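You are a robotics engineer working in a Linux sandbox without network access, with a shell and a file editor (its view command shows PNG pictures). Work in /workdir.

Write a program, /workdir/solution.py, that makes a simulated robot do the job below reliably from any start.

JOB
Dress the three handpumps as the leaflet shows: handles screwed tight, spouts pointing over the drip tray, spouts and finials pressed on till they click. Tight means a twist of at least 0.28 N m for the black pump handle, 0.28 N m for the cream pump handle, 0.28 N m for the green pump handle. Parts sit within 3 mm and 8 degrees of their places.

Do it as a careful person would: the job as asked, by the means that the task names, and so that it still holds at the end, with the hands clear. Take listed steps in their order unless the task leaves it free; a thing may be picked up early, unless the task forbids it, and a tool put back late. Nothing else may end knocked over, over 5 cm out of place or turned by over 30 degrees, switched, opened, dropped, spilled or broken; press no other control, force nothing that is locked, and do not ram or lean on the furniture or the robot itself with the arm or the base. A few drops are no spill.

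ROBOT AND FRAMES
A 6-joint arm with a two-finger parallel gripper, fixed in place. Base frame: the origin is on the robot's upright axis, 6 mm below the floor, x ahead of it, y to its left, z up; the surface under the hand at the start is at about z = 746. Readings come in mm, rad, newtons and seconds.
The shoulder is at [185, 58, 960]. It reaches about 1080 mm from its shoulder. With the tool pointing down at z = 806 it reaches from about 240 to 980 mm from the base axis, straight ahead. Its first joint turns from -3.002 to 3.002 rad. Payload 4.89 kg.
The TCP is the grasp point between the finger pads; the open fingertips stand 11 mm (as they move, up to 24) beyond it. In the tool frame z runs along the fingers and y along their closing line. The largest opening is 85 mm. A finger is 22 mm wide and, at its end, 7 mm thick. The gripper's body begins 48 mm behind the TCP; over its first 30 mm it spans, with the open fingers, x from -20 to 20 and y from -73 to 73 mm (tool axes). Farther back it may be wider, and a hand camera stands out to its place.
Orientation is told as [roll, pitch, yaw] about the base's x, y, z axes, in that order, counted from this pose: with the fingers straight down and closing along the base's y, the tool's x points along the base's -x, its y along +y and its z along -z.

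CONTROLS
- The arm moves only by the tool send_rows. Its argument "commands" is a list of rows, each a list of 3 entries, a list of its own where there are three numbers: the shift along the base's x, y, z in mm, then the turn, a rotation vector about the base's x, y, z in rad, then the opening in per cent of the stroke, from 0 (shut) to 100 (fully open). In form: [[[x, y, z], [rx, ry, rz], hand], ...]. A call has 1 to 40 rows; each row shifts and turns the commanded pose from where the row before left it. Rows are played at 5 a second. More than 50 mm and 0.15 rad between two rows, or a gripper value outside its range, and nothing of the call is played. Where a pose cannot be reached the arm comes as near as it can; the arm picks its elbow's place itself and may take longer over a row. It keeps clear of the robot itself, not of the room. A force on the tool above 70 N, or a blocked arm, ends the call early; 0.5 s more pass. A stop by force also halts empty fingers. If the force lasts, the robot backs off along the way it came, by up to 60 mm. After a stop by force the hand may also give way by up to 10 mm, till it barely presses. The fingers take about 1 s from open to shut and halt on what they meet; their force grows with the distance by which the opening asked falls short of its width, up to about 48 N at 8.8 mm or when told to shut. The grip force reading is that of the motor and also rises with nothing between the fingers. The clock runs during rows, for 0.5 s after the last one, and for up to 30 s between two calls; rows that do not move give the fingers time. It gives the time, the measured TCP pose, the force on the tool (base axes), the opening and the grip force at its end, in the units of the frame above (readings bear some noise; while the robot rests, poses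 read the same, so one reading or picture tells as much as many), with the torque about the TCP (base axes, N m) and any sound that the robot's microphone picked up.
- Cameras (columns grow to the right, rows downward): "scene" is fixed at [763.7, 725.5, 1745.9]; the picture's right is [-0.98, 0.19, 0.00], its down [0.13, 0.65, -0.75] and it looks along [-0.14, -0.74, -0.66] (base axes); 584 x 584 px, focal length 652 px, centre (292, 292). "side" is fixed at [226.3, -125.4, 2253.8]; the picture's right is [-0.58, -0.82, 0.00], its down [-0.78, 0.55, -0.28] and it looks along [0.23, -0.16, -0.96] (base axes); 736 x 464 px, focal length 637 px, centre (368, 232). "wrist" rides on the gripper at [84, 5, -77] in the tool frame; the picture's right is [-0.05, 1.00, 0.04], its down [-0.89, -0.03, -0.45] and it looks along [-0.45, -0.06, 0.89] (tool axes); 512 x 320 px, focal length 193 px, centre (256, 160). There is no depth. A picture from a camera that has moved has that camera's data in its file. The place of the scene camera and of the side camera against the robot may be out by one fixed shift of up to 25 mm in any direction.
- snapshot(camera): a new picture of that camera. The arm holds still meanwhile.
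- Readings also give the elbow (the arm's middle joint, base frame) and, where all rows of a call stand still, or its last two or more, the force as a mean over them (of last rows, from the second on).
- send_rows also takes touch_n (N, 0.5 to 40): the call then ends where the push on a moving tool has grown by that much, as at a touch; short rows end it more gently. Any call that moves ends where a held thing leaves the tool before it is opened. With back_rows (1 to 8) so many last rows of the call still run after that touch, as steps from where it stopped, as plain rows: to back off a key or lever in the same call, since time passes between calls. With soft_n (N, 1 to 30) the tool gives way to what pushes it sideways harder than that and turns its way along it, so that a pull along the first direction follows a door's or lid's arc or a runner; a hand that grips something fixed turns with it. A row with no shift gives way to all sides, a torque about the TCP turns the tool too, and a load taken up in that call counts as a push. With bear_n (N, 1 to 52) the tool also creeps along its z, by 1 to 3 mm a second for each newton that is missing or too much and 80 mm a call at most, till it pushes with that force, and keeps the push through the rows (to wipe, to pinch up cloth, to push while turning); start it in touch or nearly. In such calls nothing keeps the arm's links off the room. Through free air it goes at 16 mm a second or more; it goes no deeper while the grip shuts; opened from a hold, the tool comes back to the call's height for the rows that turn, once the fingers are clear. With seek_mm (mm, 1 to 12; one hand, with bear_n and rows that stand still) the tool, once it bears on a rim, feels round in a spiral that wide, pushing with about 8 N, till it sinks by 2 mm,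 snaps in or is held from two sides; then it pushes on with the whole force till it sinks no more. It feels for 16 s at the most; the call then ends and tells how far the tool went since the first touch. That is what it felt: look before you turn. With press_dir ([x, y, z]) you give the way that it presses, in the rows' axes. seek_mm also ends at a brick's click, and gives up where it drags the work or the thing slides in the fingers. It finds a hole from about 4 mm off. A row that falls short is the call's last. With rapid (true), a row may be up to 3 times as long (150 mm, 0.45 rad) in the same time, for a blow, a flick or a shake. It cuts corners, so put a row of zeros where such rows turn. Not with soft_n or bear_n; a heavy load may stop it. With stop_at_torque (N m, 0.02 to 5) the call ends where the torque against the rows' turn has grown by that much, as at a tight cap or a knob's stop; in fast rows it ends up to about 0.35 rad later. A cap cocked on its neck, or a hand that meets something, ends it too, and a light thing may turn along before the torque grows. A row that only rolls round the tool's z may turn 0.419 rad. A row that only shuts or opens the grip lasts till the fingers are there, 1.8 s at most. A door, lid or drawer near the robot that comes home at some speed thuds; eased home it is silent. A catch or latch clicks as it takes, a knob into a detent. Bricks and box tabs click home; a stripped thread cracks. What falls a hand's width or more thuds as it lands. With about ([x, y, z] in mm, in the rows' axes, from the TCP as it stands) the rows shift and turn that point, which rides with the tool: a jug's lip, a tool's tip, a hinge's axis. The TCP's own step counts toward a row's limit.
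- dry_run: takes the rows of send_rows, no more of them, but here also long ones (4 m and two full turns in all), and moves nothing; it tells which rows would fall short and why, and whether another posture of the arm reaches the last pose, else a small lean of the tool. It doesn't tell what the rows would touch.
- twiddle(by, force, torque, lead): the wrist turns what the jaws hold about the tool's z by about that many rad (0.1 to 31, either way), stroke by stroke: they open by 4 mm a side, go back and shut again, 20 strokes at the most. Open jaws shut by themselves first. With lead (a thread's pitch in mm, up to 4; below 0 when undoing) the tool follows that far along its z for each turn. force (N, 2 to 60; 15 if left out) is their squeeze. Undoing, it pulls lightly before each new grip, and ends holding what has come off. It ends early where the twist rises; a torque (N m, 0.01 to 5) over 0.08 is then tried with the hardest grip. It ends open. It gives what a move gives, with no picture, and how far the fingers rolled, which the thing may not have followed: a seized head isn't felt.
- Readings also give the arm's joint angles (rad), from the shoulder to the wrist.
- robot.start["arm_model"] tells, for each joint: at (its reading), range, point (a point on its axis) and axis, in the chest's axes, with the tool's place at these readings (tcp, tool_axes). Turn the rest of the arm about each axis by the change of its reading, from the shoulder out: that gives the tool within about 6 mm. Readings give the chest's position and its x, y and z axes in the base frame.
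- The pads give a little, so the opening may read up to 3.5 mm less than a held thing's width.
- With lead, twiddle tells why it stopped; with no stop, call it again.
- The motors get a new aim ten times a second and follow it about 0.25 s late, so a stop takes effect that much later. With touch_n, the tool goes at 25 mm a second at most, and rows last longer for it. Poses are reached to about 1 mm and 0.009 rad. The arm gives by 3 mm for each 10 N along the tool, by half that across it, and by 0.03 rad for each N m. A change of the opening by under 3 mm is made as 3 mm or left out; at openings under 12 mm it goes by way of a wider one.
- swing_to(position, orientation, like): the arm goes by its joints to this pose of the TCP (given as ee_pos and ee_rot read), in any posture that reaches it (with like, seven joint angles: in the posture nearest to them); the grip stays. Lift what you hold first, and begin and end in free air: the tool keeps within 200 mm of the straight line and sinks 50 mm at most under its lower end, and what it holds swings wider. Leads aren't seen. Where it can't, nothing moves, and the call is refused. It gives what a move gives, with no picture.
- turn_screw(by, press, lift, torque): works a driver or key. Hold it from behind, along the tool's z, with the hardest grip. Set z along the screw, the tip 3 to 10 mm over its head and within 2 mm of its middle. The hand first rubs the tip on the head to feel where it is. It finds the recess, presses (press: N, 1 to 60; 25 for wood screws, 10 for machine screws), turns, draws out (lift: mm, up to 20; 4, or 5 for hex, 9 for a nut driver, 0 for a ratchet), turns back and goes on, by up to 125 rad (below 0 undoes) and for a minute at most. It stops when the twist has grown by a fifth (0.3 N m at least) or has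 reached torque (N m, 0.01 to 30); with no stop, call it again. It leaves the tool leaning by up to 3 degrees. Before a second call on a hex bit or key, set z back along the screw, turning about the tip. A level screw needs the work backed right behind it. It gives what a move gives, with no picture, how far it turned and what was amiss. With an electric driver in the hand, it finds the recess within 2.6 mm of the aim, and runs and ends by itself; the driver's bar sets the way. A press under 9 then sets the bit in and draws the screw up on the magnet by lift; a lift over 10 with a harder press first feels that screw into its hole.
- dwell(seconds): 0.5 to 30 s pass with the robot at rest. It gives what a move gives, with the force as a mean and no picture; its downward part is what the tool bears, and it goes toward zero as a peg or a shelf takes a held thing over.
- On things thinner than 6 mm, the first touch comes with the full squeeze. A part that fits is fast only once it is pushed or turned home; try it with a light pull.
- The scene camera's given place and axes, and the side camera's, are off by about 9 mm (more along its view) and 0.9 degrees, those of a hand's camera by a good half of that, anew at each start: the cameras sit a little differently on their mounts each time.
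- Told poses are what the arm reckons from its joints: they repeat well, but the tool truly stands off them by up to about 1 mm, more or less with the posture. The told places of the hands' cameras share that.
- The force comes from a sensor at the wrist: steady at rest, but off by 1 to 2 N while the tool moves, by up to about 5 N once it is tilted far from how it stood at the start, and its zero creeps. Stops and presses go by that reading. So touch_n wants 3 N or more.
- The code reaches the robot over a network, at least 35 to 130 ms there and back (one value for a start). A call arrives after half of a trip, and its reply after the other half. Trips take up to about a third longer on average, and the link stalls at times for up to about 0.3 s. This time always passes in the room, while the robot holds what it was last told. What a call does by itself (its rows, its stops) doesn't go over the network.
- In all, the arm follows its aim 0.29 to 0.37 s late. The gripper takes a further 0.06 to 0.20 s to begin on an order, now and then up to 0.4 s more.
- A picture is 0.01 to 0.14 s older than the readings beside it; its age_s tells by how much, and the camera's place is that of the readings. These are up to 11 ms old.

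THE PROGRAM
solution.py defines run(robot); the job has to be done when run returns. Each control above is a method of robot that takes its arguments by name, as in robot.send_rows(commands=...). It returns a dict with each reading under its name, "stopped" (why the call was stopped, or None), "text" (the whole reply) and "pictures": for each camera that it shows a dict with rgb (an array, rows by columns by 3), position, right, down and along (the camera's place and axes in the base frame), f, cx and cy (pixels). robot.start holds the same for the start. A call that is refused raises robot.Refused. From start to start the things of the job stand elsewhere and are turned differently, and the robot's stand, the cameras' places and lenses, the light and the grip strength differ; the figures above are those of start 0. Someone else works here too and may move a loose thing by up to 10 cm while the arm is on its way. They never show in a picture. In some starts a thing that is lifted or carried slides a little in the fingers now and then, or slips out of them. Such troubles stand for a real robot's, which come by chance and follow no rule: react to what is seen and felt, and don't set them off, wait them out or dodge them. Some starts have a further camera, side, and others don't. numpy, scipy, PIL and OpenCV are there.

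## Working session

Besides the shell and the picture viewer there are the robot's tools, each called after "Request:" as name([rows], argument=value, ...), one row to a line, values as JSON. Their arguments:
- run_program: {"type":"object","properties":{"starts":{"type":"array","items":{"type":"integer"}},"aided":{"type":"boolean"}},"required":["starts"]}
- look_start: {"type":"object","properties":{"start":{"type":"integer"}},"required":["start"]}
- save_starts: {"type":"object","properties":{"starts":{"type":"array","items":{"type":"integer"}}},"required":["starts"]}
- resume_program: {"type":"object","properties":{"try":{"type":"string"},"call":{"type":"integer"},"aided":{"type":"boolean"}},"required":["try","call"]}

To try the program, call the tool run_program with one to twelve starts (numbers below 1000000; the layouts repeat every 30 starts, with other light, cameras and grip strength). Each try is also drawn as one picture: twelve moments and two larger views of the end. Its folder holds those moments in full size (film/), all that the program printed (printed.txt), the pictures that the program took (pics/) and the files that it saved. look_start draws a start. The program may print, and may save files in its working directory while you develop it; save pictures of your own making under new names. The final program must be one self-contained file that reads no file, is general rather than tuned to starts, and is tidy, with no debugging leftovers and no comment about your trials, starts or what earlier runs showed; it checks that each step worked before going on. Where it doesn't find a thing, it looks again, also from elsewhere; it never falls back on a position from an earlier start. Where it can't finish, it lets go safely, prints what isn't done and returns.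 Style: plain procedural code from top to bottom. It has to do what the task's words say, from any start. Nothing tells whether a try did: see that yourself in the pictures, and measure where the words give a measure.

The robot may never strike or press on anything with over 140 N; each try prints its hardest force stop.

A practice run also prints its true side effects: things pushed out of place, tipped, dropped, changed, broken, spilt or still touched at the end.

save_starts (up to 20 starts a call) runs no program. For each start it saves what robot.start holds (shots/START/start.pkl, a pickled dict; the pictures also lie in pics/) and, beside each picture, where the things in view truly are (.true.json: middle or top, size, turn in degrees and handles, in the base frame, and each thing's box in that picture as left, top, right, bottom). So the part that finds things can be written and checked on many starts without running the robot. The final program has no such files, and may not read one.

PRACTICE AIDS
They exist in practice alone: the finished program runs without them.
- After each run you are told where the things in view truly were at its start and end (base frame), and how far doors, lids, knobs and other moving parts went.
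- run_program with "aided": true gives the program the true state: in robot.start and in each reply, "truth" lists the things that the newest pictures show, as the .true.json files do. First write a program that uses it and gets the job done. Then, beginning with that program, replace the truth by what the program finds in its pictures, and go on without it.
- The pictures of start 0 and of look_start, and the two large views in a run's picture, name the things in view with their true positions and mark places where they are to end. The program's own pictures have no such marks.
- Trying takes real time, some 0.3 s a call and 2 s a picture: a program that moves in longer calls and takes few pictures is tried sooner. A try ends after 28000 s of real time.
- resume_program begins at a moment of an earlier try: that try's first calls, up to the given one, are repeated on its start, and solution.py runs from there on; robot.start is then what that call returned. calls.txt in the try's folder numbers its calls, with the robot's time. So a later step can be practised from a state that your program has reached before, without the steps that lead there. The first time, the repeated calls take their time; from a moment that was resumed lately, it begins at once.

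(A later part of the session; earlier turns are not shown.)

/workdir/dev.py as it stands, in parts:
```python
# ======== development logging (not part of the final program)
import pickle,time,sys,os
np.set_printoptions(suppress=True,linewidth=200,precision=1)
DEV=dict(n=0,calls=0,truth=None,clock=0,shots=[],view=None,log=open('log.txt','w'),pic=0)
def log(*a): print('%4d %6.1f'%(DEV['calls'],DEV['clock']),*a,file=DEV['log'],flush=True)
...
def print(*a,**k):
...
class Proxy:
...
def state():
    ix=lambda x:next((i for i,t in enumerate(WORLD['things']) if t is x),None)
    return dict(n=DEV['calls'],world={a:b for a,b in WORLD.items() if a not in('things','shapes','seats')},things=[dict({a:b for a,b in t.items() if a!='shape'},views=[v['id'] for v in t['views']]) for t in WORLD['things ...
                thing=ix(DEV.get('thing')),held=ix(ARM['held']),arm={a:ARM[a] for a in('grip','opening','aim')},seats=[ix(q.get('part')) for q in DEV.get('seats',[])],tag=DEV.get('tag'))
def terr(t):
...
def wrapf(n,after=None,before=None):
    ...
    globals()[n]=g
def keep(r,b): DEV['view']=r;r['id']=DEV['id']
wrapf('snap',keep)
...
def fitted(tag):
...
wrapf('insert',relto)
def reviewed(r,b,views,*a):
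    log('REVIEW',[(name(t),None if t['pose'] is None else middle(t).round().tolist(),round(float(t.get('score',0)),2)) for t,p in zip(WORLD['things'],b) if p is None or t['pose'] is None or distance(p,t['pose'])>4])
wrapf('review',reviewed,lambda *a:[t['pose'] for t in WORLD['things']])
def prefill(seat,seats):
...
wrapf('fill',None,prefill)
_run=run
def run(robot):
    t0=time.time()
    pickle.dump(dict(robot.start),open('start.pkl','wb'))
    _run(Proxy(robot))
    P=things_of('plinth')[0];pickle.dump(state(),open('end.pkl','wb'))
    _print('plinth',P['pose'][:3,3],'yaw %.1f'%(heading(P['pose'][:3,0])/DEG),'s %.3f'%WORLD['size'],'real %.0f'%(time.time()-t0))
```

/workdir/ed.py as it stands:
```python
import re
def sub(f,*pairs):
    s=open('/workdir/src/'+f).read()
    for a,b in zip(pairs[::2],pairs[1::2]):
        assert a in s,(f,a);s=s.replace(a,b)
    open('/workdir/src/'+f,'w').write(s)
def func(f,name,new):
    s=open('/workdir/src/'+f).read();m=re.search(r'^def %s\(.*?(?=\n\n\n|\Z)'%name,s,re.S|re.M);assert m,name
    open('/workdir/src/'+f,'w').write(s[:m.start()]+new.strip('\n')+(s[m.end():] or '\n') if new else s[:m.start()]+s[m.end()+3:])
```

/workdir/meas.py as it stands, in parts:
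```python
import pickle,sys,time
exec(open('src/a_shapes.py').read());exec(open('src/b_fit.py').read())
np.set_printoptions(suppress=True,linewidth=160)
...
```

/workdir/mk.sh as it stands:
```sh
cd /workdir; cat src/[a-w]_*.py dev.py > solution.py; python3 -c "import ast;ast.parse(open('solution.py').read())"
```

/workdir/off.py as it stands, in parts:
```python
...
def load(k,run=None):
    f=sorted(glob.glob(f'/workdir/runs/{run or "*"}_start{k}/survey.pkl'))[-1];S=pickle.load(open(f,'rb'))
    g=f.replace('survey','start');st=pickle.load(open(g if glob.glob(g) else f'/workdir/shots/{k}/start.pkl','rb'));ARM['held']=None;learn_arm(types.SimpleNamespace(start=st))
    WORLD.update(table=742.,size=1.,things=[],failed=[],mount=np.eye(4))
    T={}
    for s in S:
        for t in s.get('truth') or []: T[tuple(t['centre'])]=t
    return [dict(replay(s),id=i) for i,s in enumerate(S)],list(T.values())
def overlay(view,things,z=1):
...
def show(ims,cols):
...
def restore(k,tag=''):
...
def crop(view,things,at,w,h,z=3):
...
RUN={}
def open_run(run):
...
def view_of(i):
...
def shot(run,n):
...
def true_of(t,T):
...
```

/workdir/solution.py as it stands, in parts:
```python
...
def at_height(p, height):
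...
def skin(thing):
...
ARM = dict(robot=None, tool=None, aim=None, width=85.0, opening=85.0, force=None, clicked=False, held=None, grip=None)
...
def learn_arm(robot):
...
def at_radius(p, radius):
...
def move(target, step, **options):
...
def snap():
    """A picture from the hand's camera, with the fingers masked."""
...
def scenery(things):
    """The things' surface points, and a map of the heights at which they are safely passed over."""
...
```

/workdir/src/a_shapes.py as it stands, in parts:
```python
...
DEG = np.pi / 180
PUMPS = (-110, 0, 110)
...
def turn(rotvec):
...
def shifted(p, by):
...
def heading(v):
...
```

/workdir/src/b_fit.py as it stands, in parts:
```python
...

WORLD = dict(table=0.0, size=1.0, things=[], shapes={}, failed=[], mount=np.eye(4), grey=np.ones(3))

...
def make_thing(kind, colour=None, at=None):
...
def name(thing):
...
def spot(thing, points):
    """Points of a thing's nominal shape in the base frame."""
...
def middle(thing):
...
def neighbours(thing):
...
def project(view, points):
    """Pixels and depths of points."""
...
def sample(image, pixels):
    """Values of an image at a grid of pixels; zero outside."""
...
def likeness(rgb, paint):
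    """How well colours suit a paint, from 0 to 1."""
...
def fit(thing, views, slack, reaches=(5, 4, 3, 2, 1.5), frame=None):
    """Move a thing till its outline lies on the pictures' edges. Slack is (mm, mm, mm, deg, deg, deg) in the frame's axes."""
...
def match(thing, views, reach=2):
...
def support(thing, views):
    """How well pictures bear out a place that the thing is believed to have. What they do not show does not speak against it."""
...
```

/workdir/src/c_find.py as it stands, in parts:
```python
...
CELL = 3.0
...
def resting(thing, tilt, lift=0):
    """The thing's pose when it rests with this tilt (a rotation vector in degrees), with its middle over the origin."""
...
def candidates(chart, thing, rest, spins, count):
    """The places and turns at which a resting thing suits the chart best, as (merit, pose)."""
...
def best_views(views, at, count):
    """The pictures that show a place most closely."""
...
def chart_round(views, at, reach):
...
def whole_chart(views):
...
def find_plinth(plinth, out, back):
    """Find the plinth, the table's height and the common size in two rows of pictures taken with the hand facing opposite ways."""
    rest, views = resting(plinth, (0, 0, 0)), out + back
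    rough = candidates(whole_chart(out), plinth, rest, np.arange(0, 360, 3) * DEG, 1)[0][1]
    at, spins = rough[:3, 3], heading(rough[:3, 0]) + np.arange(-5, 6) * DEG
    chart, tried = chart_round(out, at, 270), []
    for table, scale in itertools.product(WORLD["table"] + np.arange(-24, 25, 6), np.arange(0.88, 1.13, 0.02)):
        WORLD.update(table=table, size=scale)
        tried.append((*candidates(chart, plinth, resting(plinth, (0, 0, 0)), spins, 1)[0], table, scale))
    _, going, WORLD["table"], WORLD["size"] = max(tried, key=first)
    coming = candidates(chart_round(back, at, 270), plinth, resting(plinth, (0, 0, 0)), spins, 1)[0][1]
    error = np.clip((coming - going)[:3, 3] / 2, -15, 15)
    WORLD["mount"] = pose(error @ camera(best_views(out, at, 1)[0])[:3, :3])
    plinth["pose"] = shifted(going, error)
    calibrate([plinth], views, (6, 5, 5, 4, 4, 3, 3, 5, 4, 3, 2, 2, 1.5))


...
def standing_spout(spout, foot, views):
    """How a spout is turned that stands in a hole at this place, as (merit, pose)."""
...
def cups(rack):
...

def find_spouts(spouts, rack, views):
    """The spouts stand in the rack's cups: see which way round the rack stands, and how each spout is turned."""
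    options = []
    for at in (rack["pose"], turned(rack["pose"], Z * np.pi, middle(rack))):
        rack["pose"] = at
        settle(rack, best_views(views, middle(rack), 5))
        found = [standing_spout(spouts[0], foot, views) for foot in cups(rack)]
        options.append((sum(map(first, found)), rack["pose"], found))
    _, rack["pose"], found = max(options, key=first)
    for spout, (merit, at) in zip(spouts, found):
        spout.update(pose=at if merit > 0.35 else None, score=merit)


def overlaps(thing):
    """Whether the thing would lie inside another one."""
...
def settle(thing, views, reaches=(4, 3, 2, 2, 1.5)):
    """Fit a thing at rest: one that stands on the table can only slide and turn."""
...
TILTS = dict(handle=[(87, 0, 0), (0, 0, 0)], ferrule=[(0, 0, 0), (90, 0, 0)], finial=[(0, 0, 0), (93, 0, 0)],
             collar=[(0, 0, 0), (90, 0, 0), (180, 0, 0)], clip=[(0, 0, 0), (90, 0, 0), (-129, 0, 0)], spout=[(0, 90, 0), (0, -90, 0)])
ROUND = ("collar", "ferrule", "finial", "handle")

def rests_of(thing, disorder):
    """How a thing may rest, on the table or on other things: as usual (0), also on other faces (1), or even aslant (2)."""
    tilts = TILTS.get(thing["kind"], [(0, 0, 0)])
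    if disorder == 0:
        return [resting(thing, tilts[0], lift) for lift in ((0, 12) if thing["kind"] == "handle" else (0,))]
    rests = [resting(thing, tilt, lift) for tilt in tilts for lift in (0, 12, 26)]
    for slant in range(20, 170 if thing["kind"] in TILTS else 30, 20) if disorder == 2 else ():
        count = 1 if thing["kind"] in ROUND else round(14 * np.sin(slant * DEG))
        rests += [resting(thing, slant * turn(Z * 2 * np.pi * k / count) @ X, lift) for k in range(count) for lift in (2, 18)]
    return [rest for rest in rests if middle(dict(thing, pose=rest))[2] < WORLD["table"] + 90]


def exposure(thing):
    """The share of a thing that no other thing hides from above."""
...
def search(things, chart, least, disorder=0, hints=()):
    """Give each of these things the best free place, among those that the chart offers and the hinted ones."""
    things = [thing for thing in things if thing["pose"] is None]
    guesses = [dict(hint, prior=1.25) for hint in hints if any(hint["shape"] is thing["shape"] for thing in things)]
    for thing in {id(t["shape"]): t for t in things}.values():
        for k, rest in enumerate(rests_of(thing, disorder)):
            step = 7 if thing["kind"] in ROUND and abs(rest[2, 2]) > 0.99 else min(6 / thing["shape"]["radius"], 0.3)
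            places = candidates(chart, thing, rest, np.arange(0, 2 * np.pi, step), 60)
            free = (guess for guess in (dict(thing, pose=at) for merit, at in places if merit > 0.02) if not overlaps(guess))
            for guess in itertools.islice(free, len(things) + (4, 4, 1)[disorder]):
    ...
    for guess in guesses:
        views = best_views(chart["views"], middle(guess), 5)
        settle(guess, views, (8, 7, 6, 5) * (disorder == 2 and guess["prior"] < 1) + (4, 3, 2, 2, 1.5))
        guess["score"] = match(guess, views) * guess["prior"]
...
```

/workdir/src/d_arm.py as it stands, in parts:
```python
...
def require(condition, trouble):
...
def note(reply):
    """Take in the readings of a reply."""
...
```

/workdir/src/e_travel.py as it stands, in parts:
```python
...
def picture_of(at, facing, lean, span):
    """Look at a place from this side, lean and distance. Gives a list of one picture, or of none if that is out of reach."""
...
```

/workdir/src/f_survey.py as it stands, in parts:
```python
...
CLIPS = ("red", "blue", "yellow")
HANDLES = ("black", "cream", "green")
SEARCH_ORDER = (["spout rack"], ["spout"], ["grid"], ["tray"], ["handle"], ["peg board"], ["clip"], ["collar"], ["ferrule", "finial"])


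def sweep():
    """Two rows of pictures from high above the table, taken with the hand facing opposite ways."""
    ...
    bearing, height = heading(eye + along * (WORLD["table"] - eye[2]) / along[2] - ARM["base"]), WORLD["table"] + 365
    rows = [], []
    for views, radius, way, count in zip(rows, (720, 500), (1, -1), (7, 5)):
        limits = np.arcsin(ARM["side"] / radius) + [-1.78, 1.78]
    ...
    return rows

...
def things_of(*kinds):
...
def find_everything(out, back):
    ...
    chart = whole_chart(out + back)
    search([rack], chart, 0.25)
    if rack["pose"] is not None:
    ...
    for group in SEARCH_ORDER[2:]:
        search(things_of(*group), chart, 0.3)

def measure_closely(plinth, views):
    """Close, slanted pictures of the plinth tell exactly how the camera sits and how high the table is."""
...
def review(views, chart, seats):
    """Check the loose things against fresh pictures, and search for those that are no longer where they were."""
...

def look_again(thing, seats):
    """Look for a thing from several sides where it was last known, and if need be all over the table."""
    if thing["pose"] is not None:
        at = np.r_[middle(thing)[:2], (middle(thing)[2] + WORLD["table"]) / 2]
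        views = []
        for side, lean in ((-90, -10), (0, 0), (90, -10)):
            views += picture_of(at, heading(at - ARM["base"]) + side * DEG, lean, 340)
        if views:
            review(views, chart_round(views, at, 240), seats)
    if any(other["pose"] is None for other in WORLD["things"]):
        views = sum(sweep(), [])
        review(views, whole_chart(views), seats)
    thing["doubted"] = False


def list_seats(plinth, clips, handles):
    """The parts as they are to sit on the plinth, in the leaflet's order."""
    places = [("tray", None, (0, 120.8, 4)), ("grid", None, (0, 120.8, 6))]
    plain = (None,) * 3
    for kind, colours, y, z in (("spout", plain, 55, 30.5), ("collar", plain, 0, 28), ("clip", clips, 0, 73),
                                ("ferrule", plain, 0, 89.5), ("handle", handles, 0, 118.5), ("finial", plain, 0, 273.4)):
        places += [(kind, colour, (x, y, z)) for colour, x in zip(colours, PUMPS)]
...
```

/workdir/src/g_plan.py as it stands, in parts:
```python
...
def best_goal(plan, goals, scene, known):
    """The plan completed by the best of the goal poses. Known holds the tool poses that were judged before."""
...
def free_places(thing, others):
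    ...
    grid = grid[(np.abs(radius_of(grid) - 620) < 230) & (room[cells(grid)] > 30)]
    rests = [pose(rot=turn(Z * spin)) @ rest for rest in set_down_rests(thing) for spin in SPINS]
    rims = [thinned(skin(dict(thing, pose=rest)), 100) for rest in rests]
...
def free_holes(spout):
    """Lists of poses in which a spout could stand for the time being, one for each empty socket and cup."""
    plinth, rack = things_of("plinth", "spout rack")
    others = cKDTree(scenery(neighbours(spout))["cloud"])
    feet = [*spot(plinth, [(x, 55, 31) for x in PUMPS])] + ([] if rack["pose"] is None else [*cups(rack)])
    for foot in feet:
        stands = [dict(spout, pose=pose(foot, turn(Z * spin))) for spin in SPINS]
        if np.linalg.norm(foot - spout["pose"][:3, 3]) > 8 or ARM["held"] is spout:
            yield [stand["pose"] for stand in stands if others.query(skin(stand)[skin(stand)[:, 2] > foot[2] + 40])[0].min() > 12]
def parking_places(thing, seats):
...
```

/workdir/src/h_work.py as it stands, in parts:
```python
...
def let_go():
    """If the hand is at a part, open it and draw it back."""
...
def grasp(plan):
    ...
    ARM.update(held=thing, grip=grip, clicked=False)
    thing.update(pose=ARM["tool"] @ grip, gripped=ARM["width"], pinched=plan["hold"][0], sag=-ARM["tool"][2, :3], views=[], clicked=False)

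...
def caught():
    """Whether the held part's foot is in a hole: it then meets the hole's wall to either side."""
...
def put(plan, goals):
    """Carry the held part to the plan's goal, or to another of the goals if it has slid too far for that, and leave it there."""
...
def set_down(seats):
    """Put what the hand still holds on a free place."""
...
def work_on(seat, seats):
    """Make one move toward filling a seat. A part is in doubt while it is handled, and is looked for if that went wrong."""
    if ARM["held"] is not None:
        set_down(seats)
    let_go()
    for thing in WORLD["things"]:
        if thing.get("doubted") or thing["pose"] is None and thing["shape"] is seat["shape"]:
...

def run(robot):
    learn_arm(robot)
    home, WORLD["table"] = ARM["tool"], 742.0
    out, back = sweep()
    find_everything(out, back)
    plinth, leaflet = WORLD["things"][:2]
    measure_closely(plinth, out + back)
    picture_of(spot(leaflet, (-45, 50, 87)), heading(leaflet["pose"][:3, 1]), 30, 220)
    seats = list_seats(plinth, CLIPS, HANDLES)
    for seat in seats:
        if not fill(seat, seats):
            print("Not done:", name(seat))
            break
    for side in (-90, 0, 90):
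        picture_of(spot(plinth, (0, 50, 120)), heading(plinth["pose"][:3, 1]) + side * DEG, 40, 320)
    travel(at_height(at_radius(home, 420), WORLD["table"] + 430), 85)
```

```bash
cd /workdir && export OMP_NUM_THREADS=1 OPENBLAS_NUM_THREADS=1; grep -h REVIEW runs/019*/log.txt runs/020*/log.txt | wc -l; for r in runs/019* runs/020*; do echo $r $(grep REVIEW $r/log.txt | awk '{print $1}'); done; cat > t7.py <<'E'
"""false-positive scores of phantom parts in recorded local looks"""
from off import *
ims=[]
for a in sys.argv[1:]:
    run,n=a.split(':');n=int(n);v,t,T=shot(run,n);ns=[m for m in RUN['shots'] if n-6<m<=n][-3:];V=[view_of(1000+m) for m in ns]
    d=[q for q in WORLD['things'] if q.get('doubted')][0];ch=chart_round(V,middle(d),240);seats=list_seats(WORLD['things'][0],CLIPS,HANDLES)
    review(V,ch,seats);out=['%s %.2f |'%(name(d),d['score'] if d['pose'] is not None else -1)]
    for kind,col in (('spout',None),('collar',None),('ferrule',None),('finial',None),('clip','red'),('clip','yellow'),('handle','black'),('handle','cream')):
        p=make_thing(kind,col);t0=time.time();search([p],ch,0.05,2);out.append('%s %.2f'%(name(p),p.get('score',0)))
        if p.get('score',0)>.3: ims.append(crop(p['views'][0],[p],middle(p),200,200,2.5));cv2.putText(ims[-1],out[-1],(3,12),0,.45,(255,255,0))
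    print(a,' '.join(out),flush=True)
pickle.dump(ims,open('v/ims%s.pkl'%sys.argv[1][-2:],'wb'))
E
(python3 t7.py 020_start0:127 020_start12:53 > v/o1.txt 2>&1 &); python3 t7.py 020_start12:216 020_start12:274; sleep 20; cat v/o1.txt
```

```text
37
runs/019_start0 83 229
runs/019_start1 57 164 316 325
runs/019_start25 63 148
runs/019_start26 56 223 358
runs/020_start0 127 151 196 202 208 214 220 226 232
runs/020_start12 53 76 102 171 216 244 274 280 286 292 298 307
runs/020_start25 62 511
runs/020_start9 58 86 110Traceback (most recent call last):
  File "/workdir/t7.py", line 9, in <module>
    p=make_thing(kind,col);t0=time.time();search([p],ch,0.05,2);out.append('%s %.2f'%(name(p),p.get('score',0)))
                                          ~~~~~~^^^^^^^^^^^^^^^
  File "<string>", line 648, in search
TypeError: can't multiply sequence by non-int of type 'numpy.bool'
```

```bash
cd /workdir && export OMP_NUM_THREADS=1 OPENBLAS_NUM_THREADS=1; pkill -f t7.py; python3 - <<'E'
from ed import *
sub('c_find.py','''(8, 7, 6, 5) * (disorder == 2 and guess["prior"] < 1) + (4, 3, 2, 2, 1.5))''','''(8, 7, 6, 5, 4, 3, 2, 2, 1.5)[0 if disorder == 2 and guess["prior"] < 1 else 4:])''')
E
python3 t7.py 020_start0:127 020_start12:53 020_start25:511 > v/o1.txt 2>&1 & python3 t7.py 020_start12:216 020_start9:86 019_start26:358; wait; cat v/o1.txt
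```

```text
020_start12:216 spout 0.59 | spout 0.37 collar 0.34 ferrule 0.30 finial 0.34 red clip 0.24 yellow clip 0.15 black handle 0.24 cream handle 0.21
020_start9:86 finial 0.79 | spout 0.21 collar 0.36 ferrule 0.36 finial 0.32 red clip 0.19 yellow clip 0.30 black handle 0.18 cream handle 0.15
020_start0:127 spout 0.40 | spout 0.25 collar 0.29 ferrule 0.34 finial 0.35 red clip 0.28 yellow clip 0.28 black handle 0.21 cream handle 0.17
020_start12:53 ferrule 0.63 | spout 0.33 collar 0.25 ferrule 0.31 finial 0.28 red clip 0.24 yellow clip 0.20 black handle 0.19 cream handle 0.12
020_start25:511 green handle 0.56 | spout 0.22 collar 0.30 ferrule 0.29 finial 0.27 red clip 0.24 yellow clip 0.19 black handle 0.12 cream handle 0.08Traceback (most recent call last):
  File "/workdir/t7.py", line 5, in <module>
    run,n=a.split(':');n=int(n);v,t,T=shot(run,n);ns=[m for m in RUN['shots'] if n-6<m<=n][-3:];V=[view_of(1000+m) for m in ns]
                                      ~~~~^^^^^^^
  File "/workdir/off.py", line 57, in shot
    s=open_run(run)[n];st=s['state'];WORLD.update(st['world'])
      ~~~~~~~~^^^^^
  File "/workdir/off.py", line 47, in open_run
    d=f'/workdir/runs/{run}';RUN.update(name=run,shots={s['state']['n']:s for s in many(d+'/shots.pkl')},survey=pickle.load(open(d+'/survey.pkl','rb')),start=pickle.load(open(d+'/start.pkl','rb')),views={})
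                                                                                   ~~~~^^^^^^^^^^^^^^^^
  File "/workdir/off.py", line 40, in many
    f=open(f,'rb');out=[]
FileNotFoundError: [Errno 2] No such file or directory: '/workdir/runs/019_start26/shots.pkl'
```

```bash
cd /workdir && export OMP_NUM_THREADS=1 OPENBLAS_NUM_THREADS=1; python3 - <<'E'
from ed import *
func('c_find.py','rests_of','''
def rests_of(thing, disorder):
    """How a thing may rest, on the table or on other things: as usual (0), also on other faces (1), or aslant (2)."""
    tilts = TILTS.get(thing["kind"], [(0, 0, 0)])
    if disorder == 0:
        return [resting(thing, tilts[0], lift) for lift in ((0, 12) if thing["kind"] == "handle" else (0,))]
    if disorder == 2:
        counts = {a: 1 if thing["kind"] in ROUND else round(14 * np.sin(a * DEG)) for a in range(20, 170 if thing["kind"] in TILTS else 30, 20)}
        tilts = [a * turn(Z * 2 * np.pi * k / count) @ X for a, count in counts.items() for k in range(count)]
    rests = [resting(thing, tilt, lift) for tilt in tilts for lift in ((0, 12, 26) if disorder == 1 else (2, 18))]
    return [rest for rest in rests if middle(dict(thing, pose=rest))[2] < WORLD["table"] + 90]
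''')
func('c_find.py','search','''
def offers(things, chart, disorder):
    """The free places that a chart offers for those of the things that are missing."""
    things, guesses = [thing for thing in things if thing["pose"] is None], []
    for thing in {id(t["shape"]): t for t in things}.values():
        for k, rest in enumerate(rests_of(thing, disorder)):
            step = 7 if thing["kind"] in ROUND and abs(rest[2, 2]) > 0.99 else min(6 / thing["shape"]["radius"], 0.3)
            places = candidates(chart, thing, rest, np.arange(0, 2 * np.pi, step), 60)
            free = (guess for guess in (dict(thing, pose=at) for merit, at in places if merit > 0.02) if not overlaps(guess))
            for guess in itertools.islice(free, len(things) + (4, 4, 1)[disorder]):
                if disorder == 2:
                    settle(guess, best_views(chart["views"], middle(guess), 4), (8, 7, 6, 5))
                guesses.append(dict(guess, prior=min(0.3 + exposure(guess), 0.85 if k or disorder == 2 else 1)))
    return guesses


def assign(things, guesses, views, least):
    """Give each missing thing the best of the guessed places. Places where a faint find came to nothing count less."""
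    guesses = [dict(guess) for guess in guesses if any(t["pose"] is None and t["shape"] is guess["shape"] for t in things)]
    for guess in guesses:
        settle(guess, best_views(views, middle(guess), 6))
        ghosts = sum(np.linalg.norm(middle(guess) - at) < 20 for at in WORLD["ghosts"])
        guess["score"] = match(guess, guess["views"]) * guess["prior"] * 0.8 ** ghosts
    for guess in sorted(guesses, key=lambda guess: -guess["score"]):
        wanting = [t for t in things if t["pose"] is None and t["shape"] is guess["shape"]]
        if wanting and guess["score"] > least and not overlaps(guess):
            wanting[0].update(pose=guess["pose"], views=guess["views"], score=guess["score"])
''')
sub('b_fit.py','failed=[],','failed=[], ghosts=[], sweeps=0,')
sub('f_survey.py','search([rack], chart, 0.25)','assign([rack], offers([rack], chart, 0), out + back, 0.25)',
'search(things_of(*group), chart, 0.3)','assign(things_of(*group), offers(things_of(*group), chart, 0), out + back, 0.3)',
'''    rows = [], []
    for views, radius, way, count in zip(rows, (720, 500), (1, -1), (7, 5)):''','''    rows, ways = ([], []), (-1) ** WORLD["sweeps"] * np.array([1, -1])
    WORLD["sweeps"] += 1
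    for views, radius, way, count in zip(rows, (720, 500), ways, (7, 5)):''',
'''taken with the hand facing opposite ways."""
    scene''','''taken with the hand facing opposite ways, which change each time."""
    scene''')
func('f_survey.py','review','''
def missing():
    return [thing for thing in WORLD["things"] if thing["pose"] is None]


def forget_unseen(chart):
    """Check the loose things on a chart against its pictures. Those in doubt lose their places, which are given as hints."""
    hints = []
    for thing in neighbours(None):
        inside = np.abs((middle(thing)[:2] - chart["low"]) / CELL - np.array(chart["shape"]) / 2) < np.array(chart["shape"]) / 2 - 15
        if thing["kind"] in ("plinth", "leaflet") or thing.get("mounted") or not inside.all():
            continue
        if thing.get("doubted") or support(thing, best_views(chart["views"], middle(thing), 5)) < 0.4:
            hints.append(dict(thing, prior=1.25 if thing["score"] > SURE else 1))
            WORLD["ghosts"] += [middle(thing)] * int(thing["score"] <= SURE)
            thing.update(pose=None, doubted=False)
    return hints


def search(charts, hints, least):
    """Search for the missing things at the hinted places, on a chart and, lying aslant, on a second chart if there is one."""
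    views, (plinth, rack) = charts[0]["views"], things_of("plinth", "spout rack")
    for group in SEARCH_ORDER:
        things = [thing for thing in missing() if thing["kind"] in group]
        guesses = hints + [guess for k, chart in enumerate(charts) for guess in offers(things, chart, k + 1)]
        for foot in spout_holes(plinth, rack) if things and "spout" in group else []:
            guesses.append(dict(things[0], pose=standing_spout(things[0], foot, views)[1], prior=1.1))
        assign(things, guesses, views, least)
''')
func('f_survey.py','look_again','''
def look_again(thing, seats):
    """Look for a thing from several sides where it was last known, then from more sides, then all over the table."""
    hints, views, nearby = [dict(seat, prior=1.25) for seat in seats if "part" not in seat][:1], [], []
    if thing["pose"] is not None:
        thing["last"] = np.r_[middle(thing)[:2], (middle(thing)[2] + WORLD["table"]) / 2]
    for looks in (((-90, -10), (0, 0), (90, -10)), ((135, 10), (45, 20), (-45, 20), (-135, 10))) if "last" in thing else ():
        for side, lean in looks:
            views += picture_of(thing["last"], heading(thing["last"] - ARM["base"]) + side * DEG, lean, 340)
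        if views:
            nearby = [chart_round(views[:], thing["last"], 240)]
            hints += forget_unseen(nearby[0])
            search(nearby, hints, SURE)
            if not missing():
                return
    chart = whole_chart(views + sum(sweep(), []))
    hints += forget_unseen(chart)
    search([chart], hints, SURE)
    search([chart] + nearby, hints, 0.3)
    thing["doubted"] = False
''')
sub('f_survey.py','''["ferrule", "finial"])
''','''["ferrule", "finial"])
SURE = 0.45
''')
sub('c_find.py','''def find_spouts(''','''def spout_holes(plinth, rack):
    return [*spot(plinth, [(x, 55, 31) for x in PUMPS])] + ([] if rack["pose"] is None else [*cups(rack)])


def find_spouts(''')
sub('g_plan.py','''    plinth, rack = things_of("plinth", "spout rack")
''','','''    feet = [*spot(plinth, [(x, 55, 31) for x in PUMPS])] + ([] if rack["pose"] is None else [*cups(rack)])
    for foot in feet:''','''    for foot in spout_holes(*things_of("plinth", "spout rack")):''')
sub('h_work.py','views=[], clicked=False)','views=[], clicked=False, score=1)')
E
sed -i 's/failed=\[\],mount/failed=[],ghosts=[],mount/' off.py
cat > t.py <<'E'
from off import *
ims=[]
for k in (0,12,19,24):
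    V,T=restore(k);L=WORLD['things'][1];v=V[-1]
    u,w=np.meshgrid(np.arange(-130,50,.5),np.arange(200,0,-.5));pts=spot(L,np.stack([u,.498*w,.867*w],-1))
    im=sample(v['rgb'],project(v,pts)[0]).copy()
    for a,b in ((-84,151),(-59,147),(-34,143),(-56,81),(-28,78),(0,74),(-61,39),(-34,34),(-6,29)): cv2.circle(im,(2*(a+130),2*(200-b)),2,(0,255,255),-1)
    ims.append(im)
show(ims,4)
E
python3 t.py
```

```text
(no output)
```

View /workdir/v/a.png

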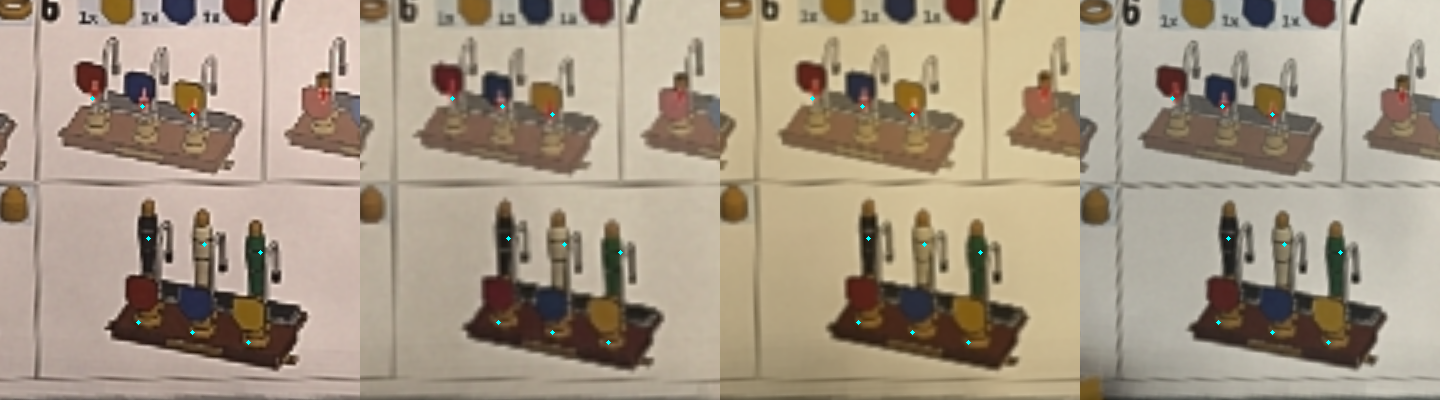

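```bash
cd /workdir && export OMP_NUM_THREADS=1 OPENBLAS_NUM_THREADS=1; python3 - <<'E'
from ed import *
sub('f_survey.py','''def list_seats(''','''def read_leaflet(leaflet, view):
    """The order of the clips and of the handles in the leaflet's drawing of the finished pumps, with how clearly it shows."""
    marks = np.array([(-60, 54), (-33, 48), (-7, 43), (-57, 86), (-30, 82), (-3, 77)])
    shifts = np.array(list(itertools.product(np.arange(-9, 10), repeat=2)))
    across, up = (marks[:, None] + shifts).transpose(2, 0, 1)
    pixels = project(view, spot(leaflet, np.dstack([across, 0.498 * up, 0.867 * up])))[0]
    rgb, seen = sample(view["rgb"], pixels), sample(view["free"], pixels)
    alike = {colour: [cv2.blur(patch.reshape(19, 19), (5, 3)) for patch in seen * likeness(rgb, colour)] for colour in CLIPS + HANDLES}
    return max((np.mean([alike[colour][k] for k, colour in enumerate(clips + handles)], axis=0).max(), clips, handles)
               for clips in itertools.permutations(CLIPS) for handles in itertools.permutations(HANDLES))


def list_seats(''')
open('src/f_survey.py','a').write('''

def survey():
    """Find all things and read the leaflet. Gives the seats that are to be filled."""
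    for _ in range(3):
        WORLD.update(table=TABLE, size=1.0, things=[], mount=np.eye(4))
        out, back = sweep()
        plinth, leaflet = find_everything(out, back)[:2]
        if match(plinth, out + back) > 0.25:
            break
    require(match(plinth, out + back) > 0.25, "the plinth was not found")
    measure_closely(plinth, out + back)
    drawing = spot(leaflet, (-45, 50, 87))
    readings = [read_leaflet(leaflet, view) for view in out + back]
    for side, lean, span in ((0, 30, 220), (30, 20, 280), (-30, 20, 280)):
        readings += [read_leaflet(leaflet, view) for view in picture_of(drawing, heading(leaflet["pose"][:3, 1]) + side * DEG, lean, span)]
        if max(readings)[0] > 0.6:
            break
    require(max(readings)[0] > 0.4, "the leaflet could not be read")
    if missing():
        look_again(missing()[0], [])
    return list_seats(plinth, *max(readings)[1:])
''')
sub('f_survey.py','''out + back, 0.3)
''','''out + back, 0.3)
    return WORLD["things"]
''','SURE = 0.45\n','SURE = 0.45\nTABLE = 744.0\n')
E
cat > t.py <<'E'
from off import *
for k in [*range(23),24,25,26,27]:
    V,T=restore(k);P,L=WORLD['things'][:2];R=[read_leaflet(L,v) for v in V]
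    ok=[r[0] for r in R if r[1:]==(CLIPS,HANDLES)];bad=[r[0] for r in R if r[1:]!=(CLIPS,HANDLES)]
    print(k,len(V),'plinth %.2f ok %.2f (%d) bad %.2f last %.2f'%(match(P,V[:12]),max(ok,default=0),len(ok),max(bad),R[-1][0]),end=' | ' if k%2==0 else '\n')
E
python3 t.py
```

```text
0 18 plinth 0.62 ok 0.99 (10) bad 0.00 last 0.98 | 1 17 plinth 0.62 ok 0.97 (8) bad 0.48 last 0.97
2 12 plinth 0.63 ok 0.92 (3) bad 0.00 last 0.00 | 3 12 plinth 0.55 ok 0.94 (1) bad 0.22 last 0.00
4 12 plinth 0.53 ok 0.92 (4) bad 0.58 last 0.00 | 5 12 plinth 0.55 ok 0.99 (4) bad 0.00 last 0.00
6 12 plinth 0.62 ok 0.95 (2) bad 0.65 last 0.00 | 7 12 plinth 0.62 ok 0.99 (4) bad 0.00 last 0.00
8 12 plinth 0.58 ok 0.96 (4) bad 0.06 last 0.00 | 9 18 plinth 0.50 ok 0.99 (8) bad 0.00 last 0.98
10 12 plinth 0.56 ok 0.97 (4) bad 0.22 last 0.00 | 11 12 plinth 0.59 ok 0.94 (1) bad 0.47 last 0.00
12 18 plinth 0.59 ok 0.99 (10) bad 0.41 last 0.95 | 13 12 plinth 0.58 ok 0.97 (4) bad 0.32 last 0.00
14 18 plinth 0.62 ok 0.99 (8) bad 0.17 last 0.98 | 15 12 plinth 0.58 ok 0.97 (5) bad 0.00 last 0.00
16 18 plinth 0.45 ok 0.99 (10) bad 0.57 last 0.98 | 17 18 plinth 0.61 ok 0.98 (8) bad 0.57 last 0.97
18 18 plinth 0.62 ok 0.98 (8) bad 0.16 last 0.97 | 19 18 plinth 0.60 ok 0.99 (10) bad 0.12 last 0.98
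20 18 plinth 0.44 ok 1.00 (9) bad 0.50 last 0.99 | 21 18 plinth 0.61 ok 0.98 (9) bad 0.17 last 0.98
22 18 plinth 0.44 ok 0.98 (8) bad 0.00 last 0.97 | 24 18 plinth 0.58 ok 0.98 (10) bad 0.00 last 0.98 | 25 18 plinth 0.55 ok 0.99 (11) bad 0.00 last 0.98
26 17 plinth 0.54 ok 0.98 (9) bad 0.13 last 0.98 | 27 18 plinth 0.54 ok 0.99 (8) bad 0.00 last 0.00
```

```bash
cd /workdir && export OMP_NUM_THREADS=1 OPENBLAS_NUM_THREADS=1; python3 - <<'E'
from ed import *
sub('f_survey.py','''        readings += [read_leaflet(leaflet, view) for view in picture_of(drawing, heading(leaflet["pose"][:3, 1]) + side * DEG, lean, span)]
        if max(readings)[0] > 0.6:
            break
    require(max(readings)[0] > 0.4,''','''        if max(readings)[0] < 0.9:
            readings += [read_leaflet(leaflet, view) for view in picture_of(drawing, heading(leaflet["pose"][:3, 1]) + side * DEG, lean, span)]
    require(max(readings)[0] > 0.7,''')
E
cat runs/020_start9/printed.txt | head -20
cat > t.py <<'E'
from off import *
ims=[]
for run in ('020_start0','020_start9','020_start12','020_start25'):
    S=open_run(run)
    for n in [n for n in S if S[n]['state']['tag']=='stayed']:
        v,t,T=shot(run,n)
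        if t['kind'] in('grid',):
            q=true_of(t,T);R=WORLD['things'][0]['pose'][:3,:3];b=t['pose'];out=[(q['centre']-middle(t))@R]
            for d in ((0,0),(3,0),(0,3),(-3,-3)):
                t['pose']=shifted(b,R@[*d,1.5]);fit(t,[v],(4,4,1,0,0,0.5),frame=t['pose']);out.append(((q['centre']-middle(t))@R)[:2])
            print(run,n,*np.round(out[0:1],1),*np.round(out[1:],1));ims.append(overlay(v,[t],1.5))
show(ims,2)
E
python3 t.py
```

```text
solution.py:501: RuntimeWarning: invalid value encountered in divide
  merit = (sums[0] / len(edges) * sums[1] / len(index)).reshape(rows, columns)
plinth [ 635.9 -300.5  739.9] yaw -129.6 s 0.994 real 1548
020_start0 81 [-0.4  1.3  3.8] [0.1 2.6] [-4.1  2.9] [0.7 0.6] [ 1.1 -0.2]
020_start9 153 [-0.3  0.5  4.5] [-3.2  1.8] [-3.2  1.8] [-3.1  1.8] [-0.7 -0.8]
020_start12 142 [-0.7  0.3  4. ] [-1.3  1.2] [-1.4  1.2] [-1.3  1.2] [-1.2  1.2]
020_start25 101 [-0.4  1.6  4.5] [-2.8  3.1] [-3.1  3.2] [-1.6  1.3] [-2.8  2.1]
```

View /workdir/v/a.png

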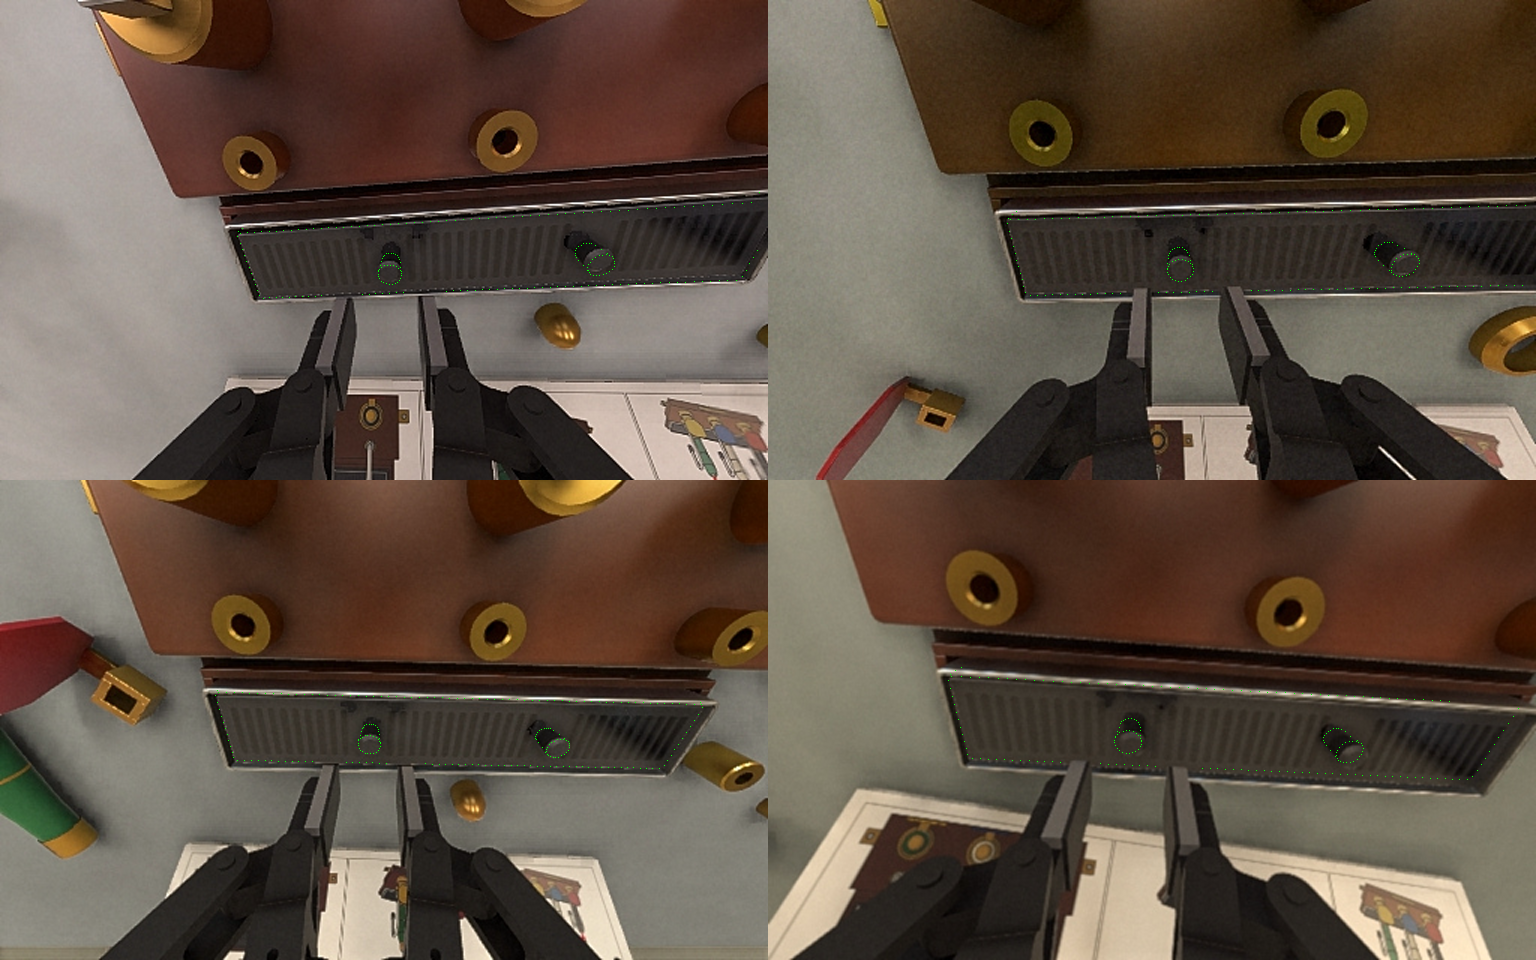

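```bash
cd /workdir && export OMP_NUM_THREADS=1 OPENBLAS_NUM_THREADS=1; python3 - <<'E'
from ed import *
func('h_work.py','fill','''
def attempt(step, *arguments):
    """Carry out a step. Tells whether it went without trouble."""
    try:
        step(*arguments)
    except (RuntimeError, ARM["robot"].Refused) as trouble:
        print(f"Trouble: {trouble}.")
        return False
    return True


def fill(seat, seats):
    """Get a part into a seat and fasten it. Tells whether that was done."""
    troubles = 0
    for _ in range(24):
        troubles += not attempt(work_on, seat, seats)
        if "part" in seat or troubles == 10:
            break
    return "part" in seat


def inspect(seats):
    """Look at the pumps from three sides; a seat whose part does not show there counts as empty."""
    plinth, views = things_of("plinth")[0], []
    for side in (-90, 0, 90):
        views += picture_of(spot(plinth, (0, 50, 120)), heading(plinth["pose"][:3, 1]) + side * DEG, 40, 320)
    for seat in seats:
        if "part" in seat and support(seat["part"], views) < 0.25:
            del seat["part"]
''')
func('h_work.py','run','''
def run(robot):
    learn_arm(robot)
    home, seats = at_radius(ARM["tool"], 420), []
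    if not attempt(survey, seats):
        print("Not done: no part is fitted.")
        return
    for seat in seats:
        if not fill(seat, seats):
            break
    if not attempt(free_hand, seats):
        attempt(leave_here)
    attempt(inspect, seats)
    attempt(travel, at_height(home, WORLD["table"] + 430), 85)
    undone = [name(seat) for seat in seats if "part" not in seat]
    print("Not done: " + ", ".join(undone) + "." if undone else "The three pumps are dressed.")
''')
func('h_work.py','set_down','''
def free_hand(seats):
    """Put what the hand still holds on a free place, and draw the hand back."""
    thing = ARM["held"]
    if thing is None:
        return let_go()
    held = dict(thing=thing, grip=ARM["grip"], width=ARM["width"], cost=0)
    thing["doubted"] = True
    for goals in parking_places(thing, seats):
        plan = best_goal(held, goals, scenery(neighbours(thing)), {})
        if plan["cost"] < np.inf:
            return put(plan, goals)
    raise RuntimeError(f"there is no place to set the {name(thing)} down")


def leave_here():
    """Let what the hand holds down till it rests on something, and let go."""
    if ARM["held"] is not None:
        move(shifted(ARM["aim"], Z * (WORLD["table"] - 5 - skin(ARM["held"])[:, 2].min())), 5, touch_n=4)
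    let_go()
''')
sub('h_work.py','''    if ARM["held"] is not None:
        set_down(seats)
    let_go()
''','''    free_hand(seats)
''')
sub('f_survey.py','''def survey():
    """Find all things and read the leaflet. Gives the seats that are to be filled."""''','''def survey(seats):
    """Find all things, read the leaflet and list the seats that are to be filled."""''','    return list_seats(plinth, *max','    seats += list_seats(plinth, *max')
sub('g_plan.py','''        if np.linalg.norm(foot - spout["pose"][:3, 3]) > 8 or ARM["held"] is spout:''','''        if np.hypot(*(foot - spout["pose"][:3, 3])[:2]) > 20:''')
s=open('dev.py').read()
s=s.replace('''def reviewed(r,b,views,*a):''','''def reviewed(r,b,*a):''').replace("wrapf('review',","wrapf('look_again',")
s=s.replace("('grip','opening','aim')","('grip','opening','aim')")
s=s.replace("_run=run\n",'''def inspected(r,b,seats):
    V=DEV['recent'][-3:];log('INSPECT',[(name(q)[:9],round(float(support(q['part'],V)),2)) for q in seats if 'part' in q])
wrapf('inspect',inspected)
def many(f):
    f=open(f,'rb');out=[]
    try:
        while 1: out.append(pickle.load(f))
    except Exception: return out
def resumed(seats):
    d='/workdir/runs/'+RESUME[0];shots={s['state']['n']:s for s in many(d+'/shots.pkl')};sv=pickle.load(open(d+'/survey.pkl','rb'));cache={}
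    st=max([s['state'] for s in shots.values()]+many(d+'/fills.pkl')[::-1],key=lambda s:(s['n']<=RESUME[1],s['n'],sum(q is not None for q in s['seats'])))
    DEV['shots']=sv;pickle.dump(sv,open('survey.pkl','wb'));DEV['calls']=RESUME[1]
    def view(i):
        if i not in cache:
            s=sv[i] if i<1000 else shots[i-1000];pic=s['pic'] if i<1000 else dict(s['pic'],rgb=cv2.imdecode(s['pic']['rgb'],1));keep=dict(ARM)
            if i>=1000: pickle.dump(s,open('shots.pkl','ab'))
            ARM.update(robot=types.SimpleNamespace(snapshot=lambda camera:dict(pictures=dict(wrist=pic))),tool=s['tool'],width=s['width']);DEV['id']=i;cache[i]=snap();ARM.update(keep)
        return cache[i]
    WORLD.update(st['world']);WORLD['things']=T=[{'score':.6,**make_thing(a['kind'],a['colour']),**a,'views':[view(i) for i in a['views']]} for a in st['things']]
    seats+=list_seats(T[0],CLIPS,HANDLES)
    for q,i in zip(seats,st['seats']):
        if i is not None: q['part']=T[i]
    for t in T:
        if t.get('doubted'): ARM['leave']=t,ARM['width']+28
    ARM['opening']=ARM['width'];del seats[RESUME[2]:]
def last_seat(thing,seats,f=last_seat): return f(thing,seats) if any(q['shape'] is thing['shape'] for q in seats) else 0
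if RESUME: survey=resumed
_run=run
''')
s=s.replace("def keep(r,b): DEV['view']=r;","def keep(r,b): DEV['view']=r;DEV['recent']=DEV.get('recent',[])[-3:]+[r];").replace("import pickle,time,sys,os","import pickle,time,sys,os,types")
open('dev.py','w').write(s)
open('mk.sh','w').write('''cd /workdir; (cat src/[a-w]_*.py; echo; echo "RESUME=${1:-None}"; cat dev.py; echo "$2") > solution.py; python3 -c "import ast;ast.parse(open('solution.py').read())"\n''')
E
sh mk.sh "('020_start0',119,5)"; python3 -m pyflakes solution.py 2>&1 | head; sed -n 115,122p runs/020_start0/calls.txt | cut -c1-150
python3 t4.py 0 10 11 12 15 19 22 1 2 3 4 5 6 > v/o1.txt 2>&1 & python3 t4.py 7 8 9 13 14 16 17 18 20 21 24 25 26 27 > v/o2.txt 2>&1 &
sleep 5
```

```text
python3.13: No module named pyflakes
115 269.5 s snapshot
116 270.6 s send_rows
117 272.3 s send_rows
118 273.4 s send_rows
119 275.4 s send_rows
120 276.3 s send_rows
121 277.8 s send_rows
122 284.3 s send_rows
```

Request:
resume_program(try="020_start0", call=119, aided=true)

```text
start 0: the program crashed; ended at 275 s after 0 calls; force stops 0; side effects: pull spout1 is still touched; picture: runs/021_start0/film.png
truly, at the start (base frame, mm): drip tray middle [467.0, -302.0, 756.0], turned 40.0 degrees; drip grid middle [458.0, -592.0, 760.0], turned -41.0 degrees; pillar collar middle [632.0, -89.0, 753.0], turned -122.0 degrees; red pump clip middle [231.0, -382.0, 781.0], turned 67.0 degrees; handle ferrule middle [662.0, 51.0, 759.0], turned 115.0 degrees; pillar collar middle [522.0, -86.0, 753.0], turned -132.0 degrees; blue pump clip middle [184.0, -548.0, 781.0], turned -93.0 degrees; handle ferrule middle [830.0, -344.0, 759.0], turned -92.0 degrees; pillar collar middle [1009.0, -313.0, 753.0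], turned -149.0 degrees; yellow pump clip middle [338.0, -672.0, 781.0], turned 63.0 degrees; handle ferrule middle [756.0, -273.0, 759.0], turned -44.0 degrees; black pump handle middle [670.0, -136.0, 761.0], turned 157.0 degrees; brass finial middle [315.0, -320.0, 760.0], turned -7.0 degrees; swan neck spout middle [165.0, -645.0, 840.0], turned -127.0 degrees; cream pump handle middle [670.0, 21.0, 761.0], turned -79.0 degrees; brass finial middle [805.0, -232.0, 760.0], turned 100.0 degrees
truly, at the end (base frame, mm): drip tray middle [625.0, -447.0, 762.0], turned -130.0 degrees; drip grid middle [626.0, -448.0, 770.0], turned 50.0 degrees; pillar collar middle [632.0, -89.0, 753.0], turned -122.0 degrees; red pump clip middle [231.0, -382.0, 781.0], turned 67.0 degrees; handle ferrule middle [662.0, 51.0, 759.0], turned 115.0 degrees; pillar collar middle [522.0, -86.0, 753.0], turned -132.0 degrees; blue pump clip middle [184.0, -548.0, 781.0], turned -93.0 degrees; handle ferrule middle [830.0, -344.0, 759.0], turned -92.0 degrees; pillar collar middle [1009.0, -313.0, 753.0], turned -149.0 degrees; yellow pump clip middle [338.0, -672.0, 781.0], turned 63.0 degrees; handle ferrule middle [756.0, -273.0, 759.0], turned -44.0 degrees; black pump handle middle [670.0, -136.0, 761.0], turned 157.0 degrees; brass finial middle [315.0, -320.0, 760.0], turned -7.0 degrees; swan neck spout middle [666.0, -347.0, 856.0], turned -131.0 degrees; cream pump handle middle [670.0, 21.0, 761.0], turned -79.0 degrees; brass finial middle [805.0, -232.0, 760.0], turned 100.0 degrees
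Traceback (most recent call last):
  File "solution.py", line 1756, in run
    _run(Proxy(robot))
    ~~~~^^^^^^^^^^^^^^
  File "solution.py", line 1638, in run
    learn_arm(robot)
    ~~~~~~~~~^^^^^^^
  File "solution.py", line 685, in learn_arm
    ARM["camera"] = inverse(ARM["tool"]) @ make_view(robot.start["pictures"]["wrist"])["told"]
                                                     ~~~~~~~~~~~~~~~~~~~~~~~^^^^^^^^^
KeyError: 'wrist'
```

```bash
cd /workdir && python3 - <<'E'
s=open('dev.py').read()
s=s.replace('''    pickle.dump(dict(robot.start),open('start.pkl','wb'))
    _run(Proxy(robot))''','''    robot=Proxy(robot)
    if RESUME:
        DEV['now']=robot.start;robot.start=pickle.load(open('/workdir/runs/'+RESUME[0]+'/start.pkl','rb'))
    pickle.dump(dict(robot.start),open('start.pkl','wb'))
    _run(robot)''').replace('''def resumed(seats):
''','''def resumed(seats):
    note(DEV['now'])
''')
open('dev.py','w').write(s)
E
sh mk.sh "('020_start0',119,5)"; cat v/o1.txt v/o2.txt
```

```text
0 81s 
10 87s ferrule c29 58-/58- z21
11 94s ASIDE(collar) collar c4 24/24 z5 | ferrule c12 12/12 z21 | ASIDE(handle) green handle c10 28/28 z110 | finial c18 45-/45- z8
7 76s cream handle c20 28-/63 z90
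8 71s ASIDE(handle) green handle c2 12/12 z110
9 92s ASIDE(tray) finial c7 33/33 z8 | ASIDE(tray) finial c21 45-/45- z8 | ASIDE(tray) cream handle c5 0/10 z65 | collar c14 51-/51- z5
13 74s ASIDE(tray) black handle c0 0/8 z110 | ASIDE(collar) collar c0 0/0 z5 | ASIDE(collar) cream handle c0 0/13 z110 | ASIDE(clip) red clip c12 33/33 z9
```

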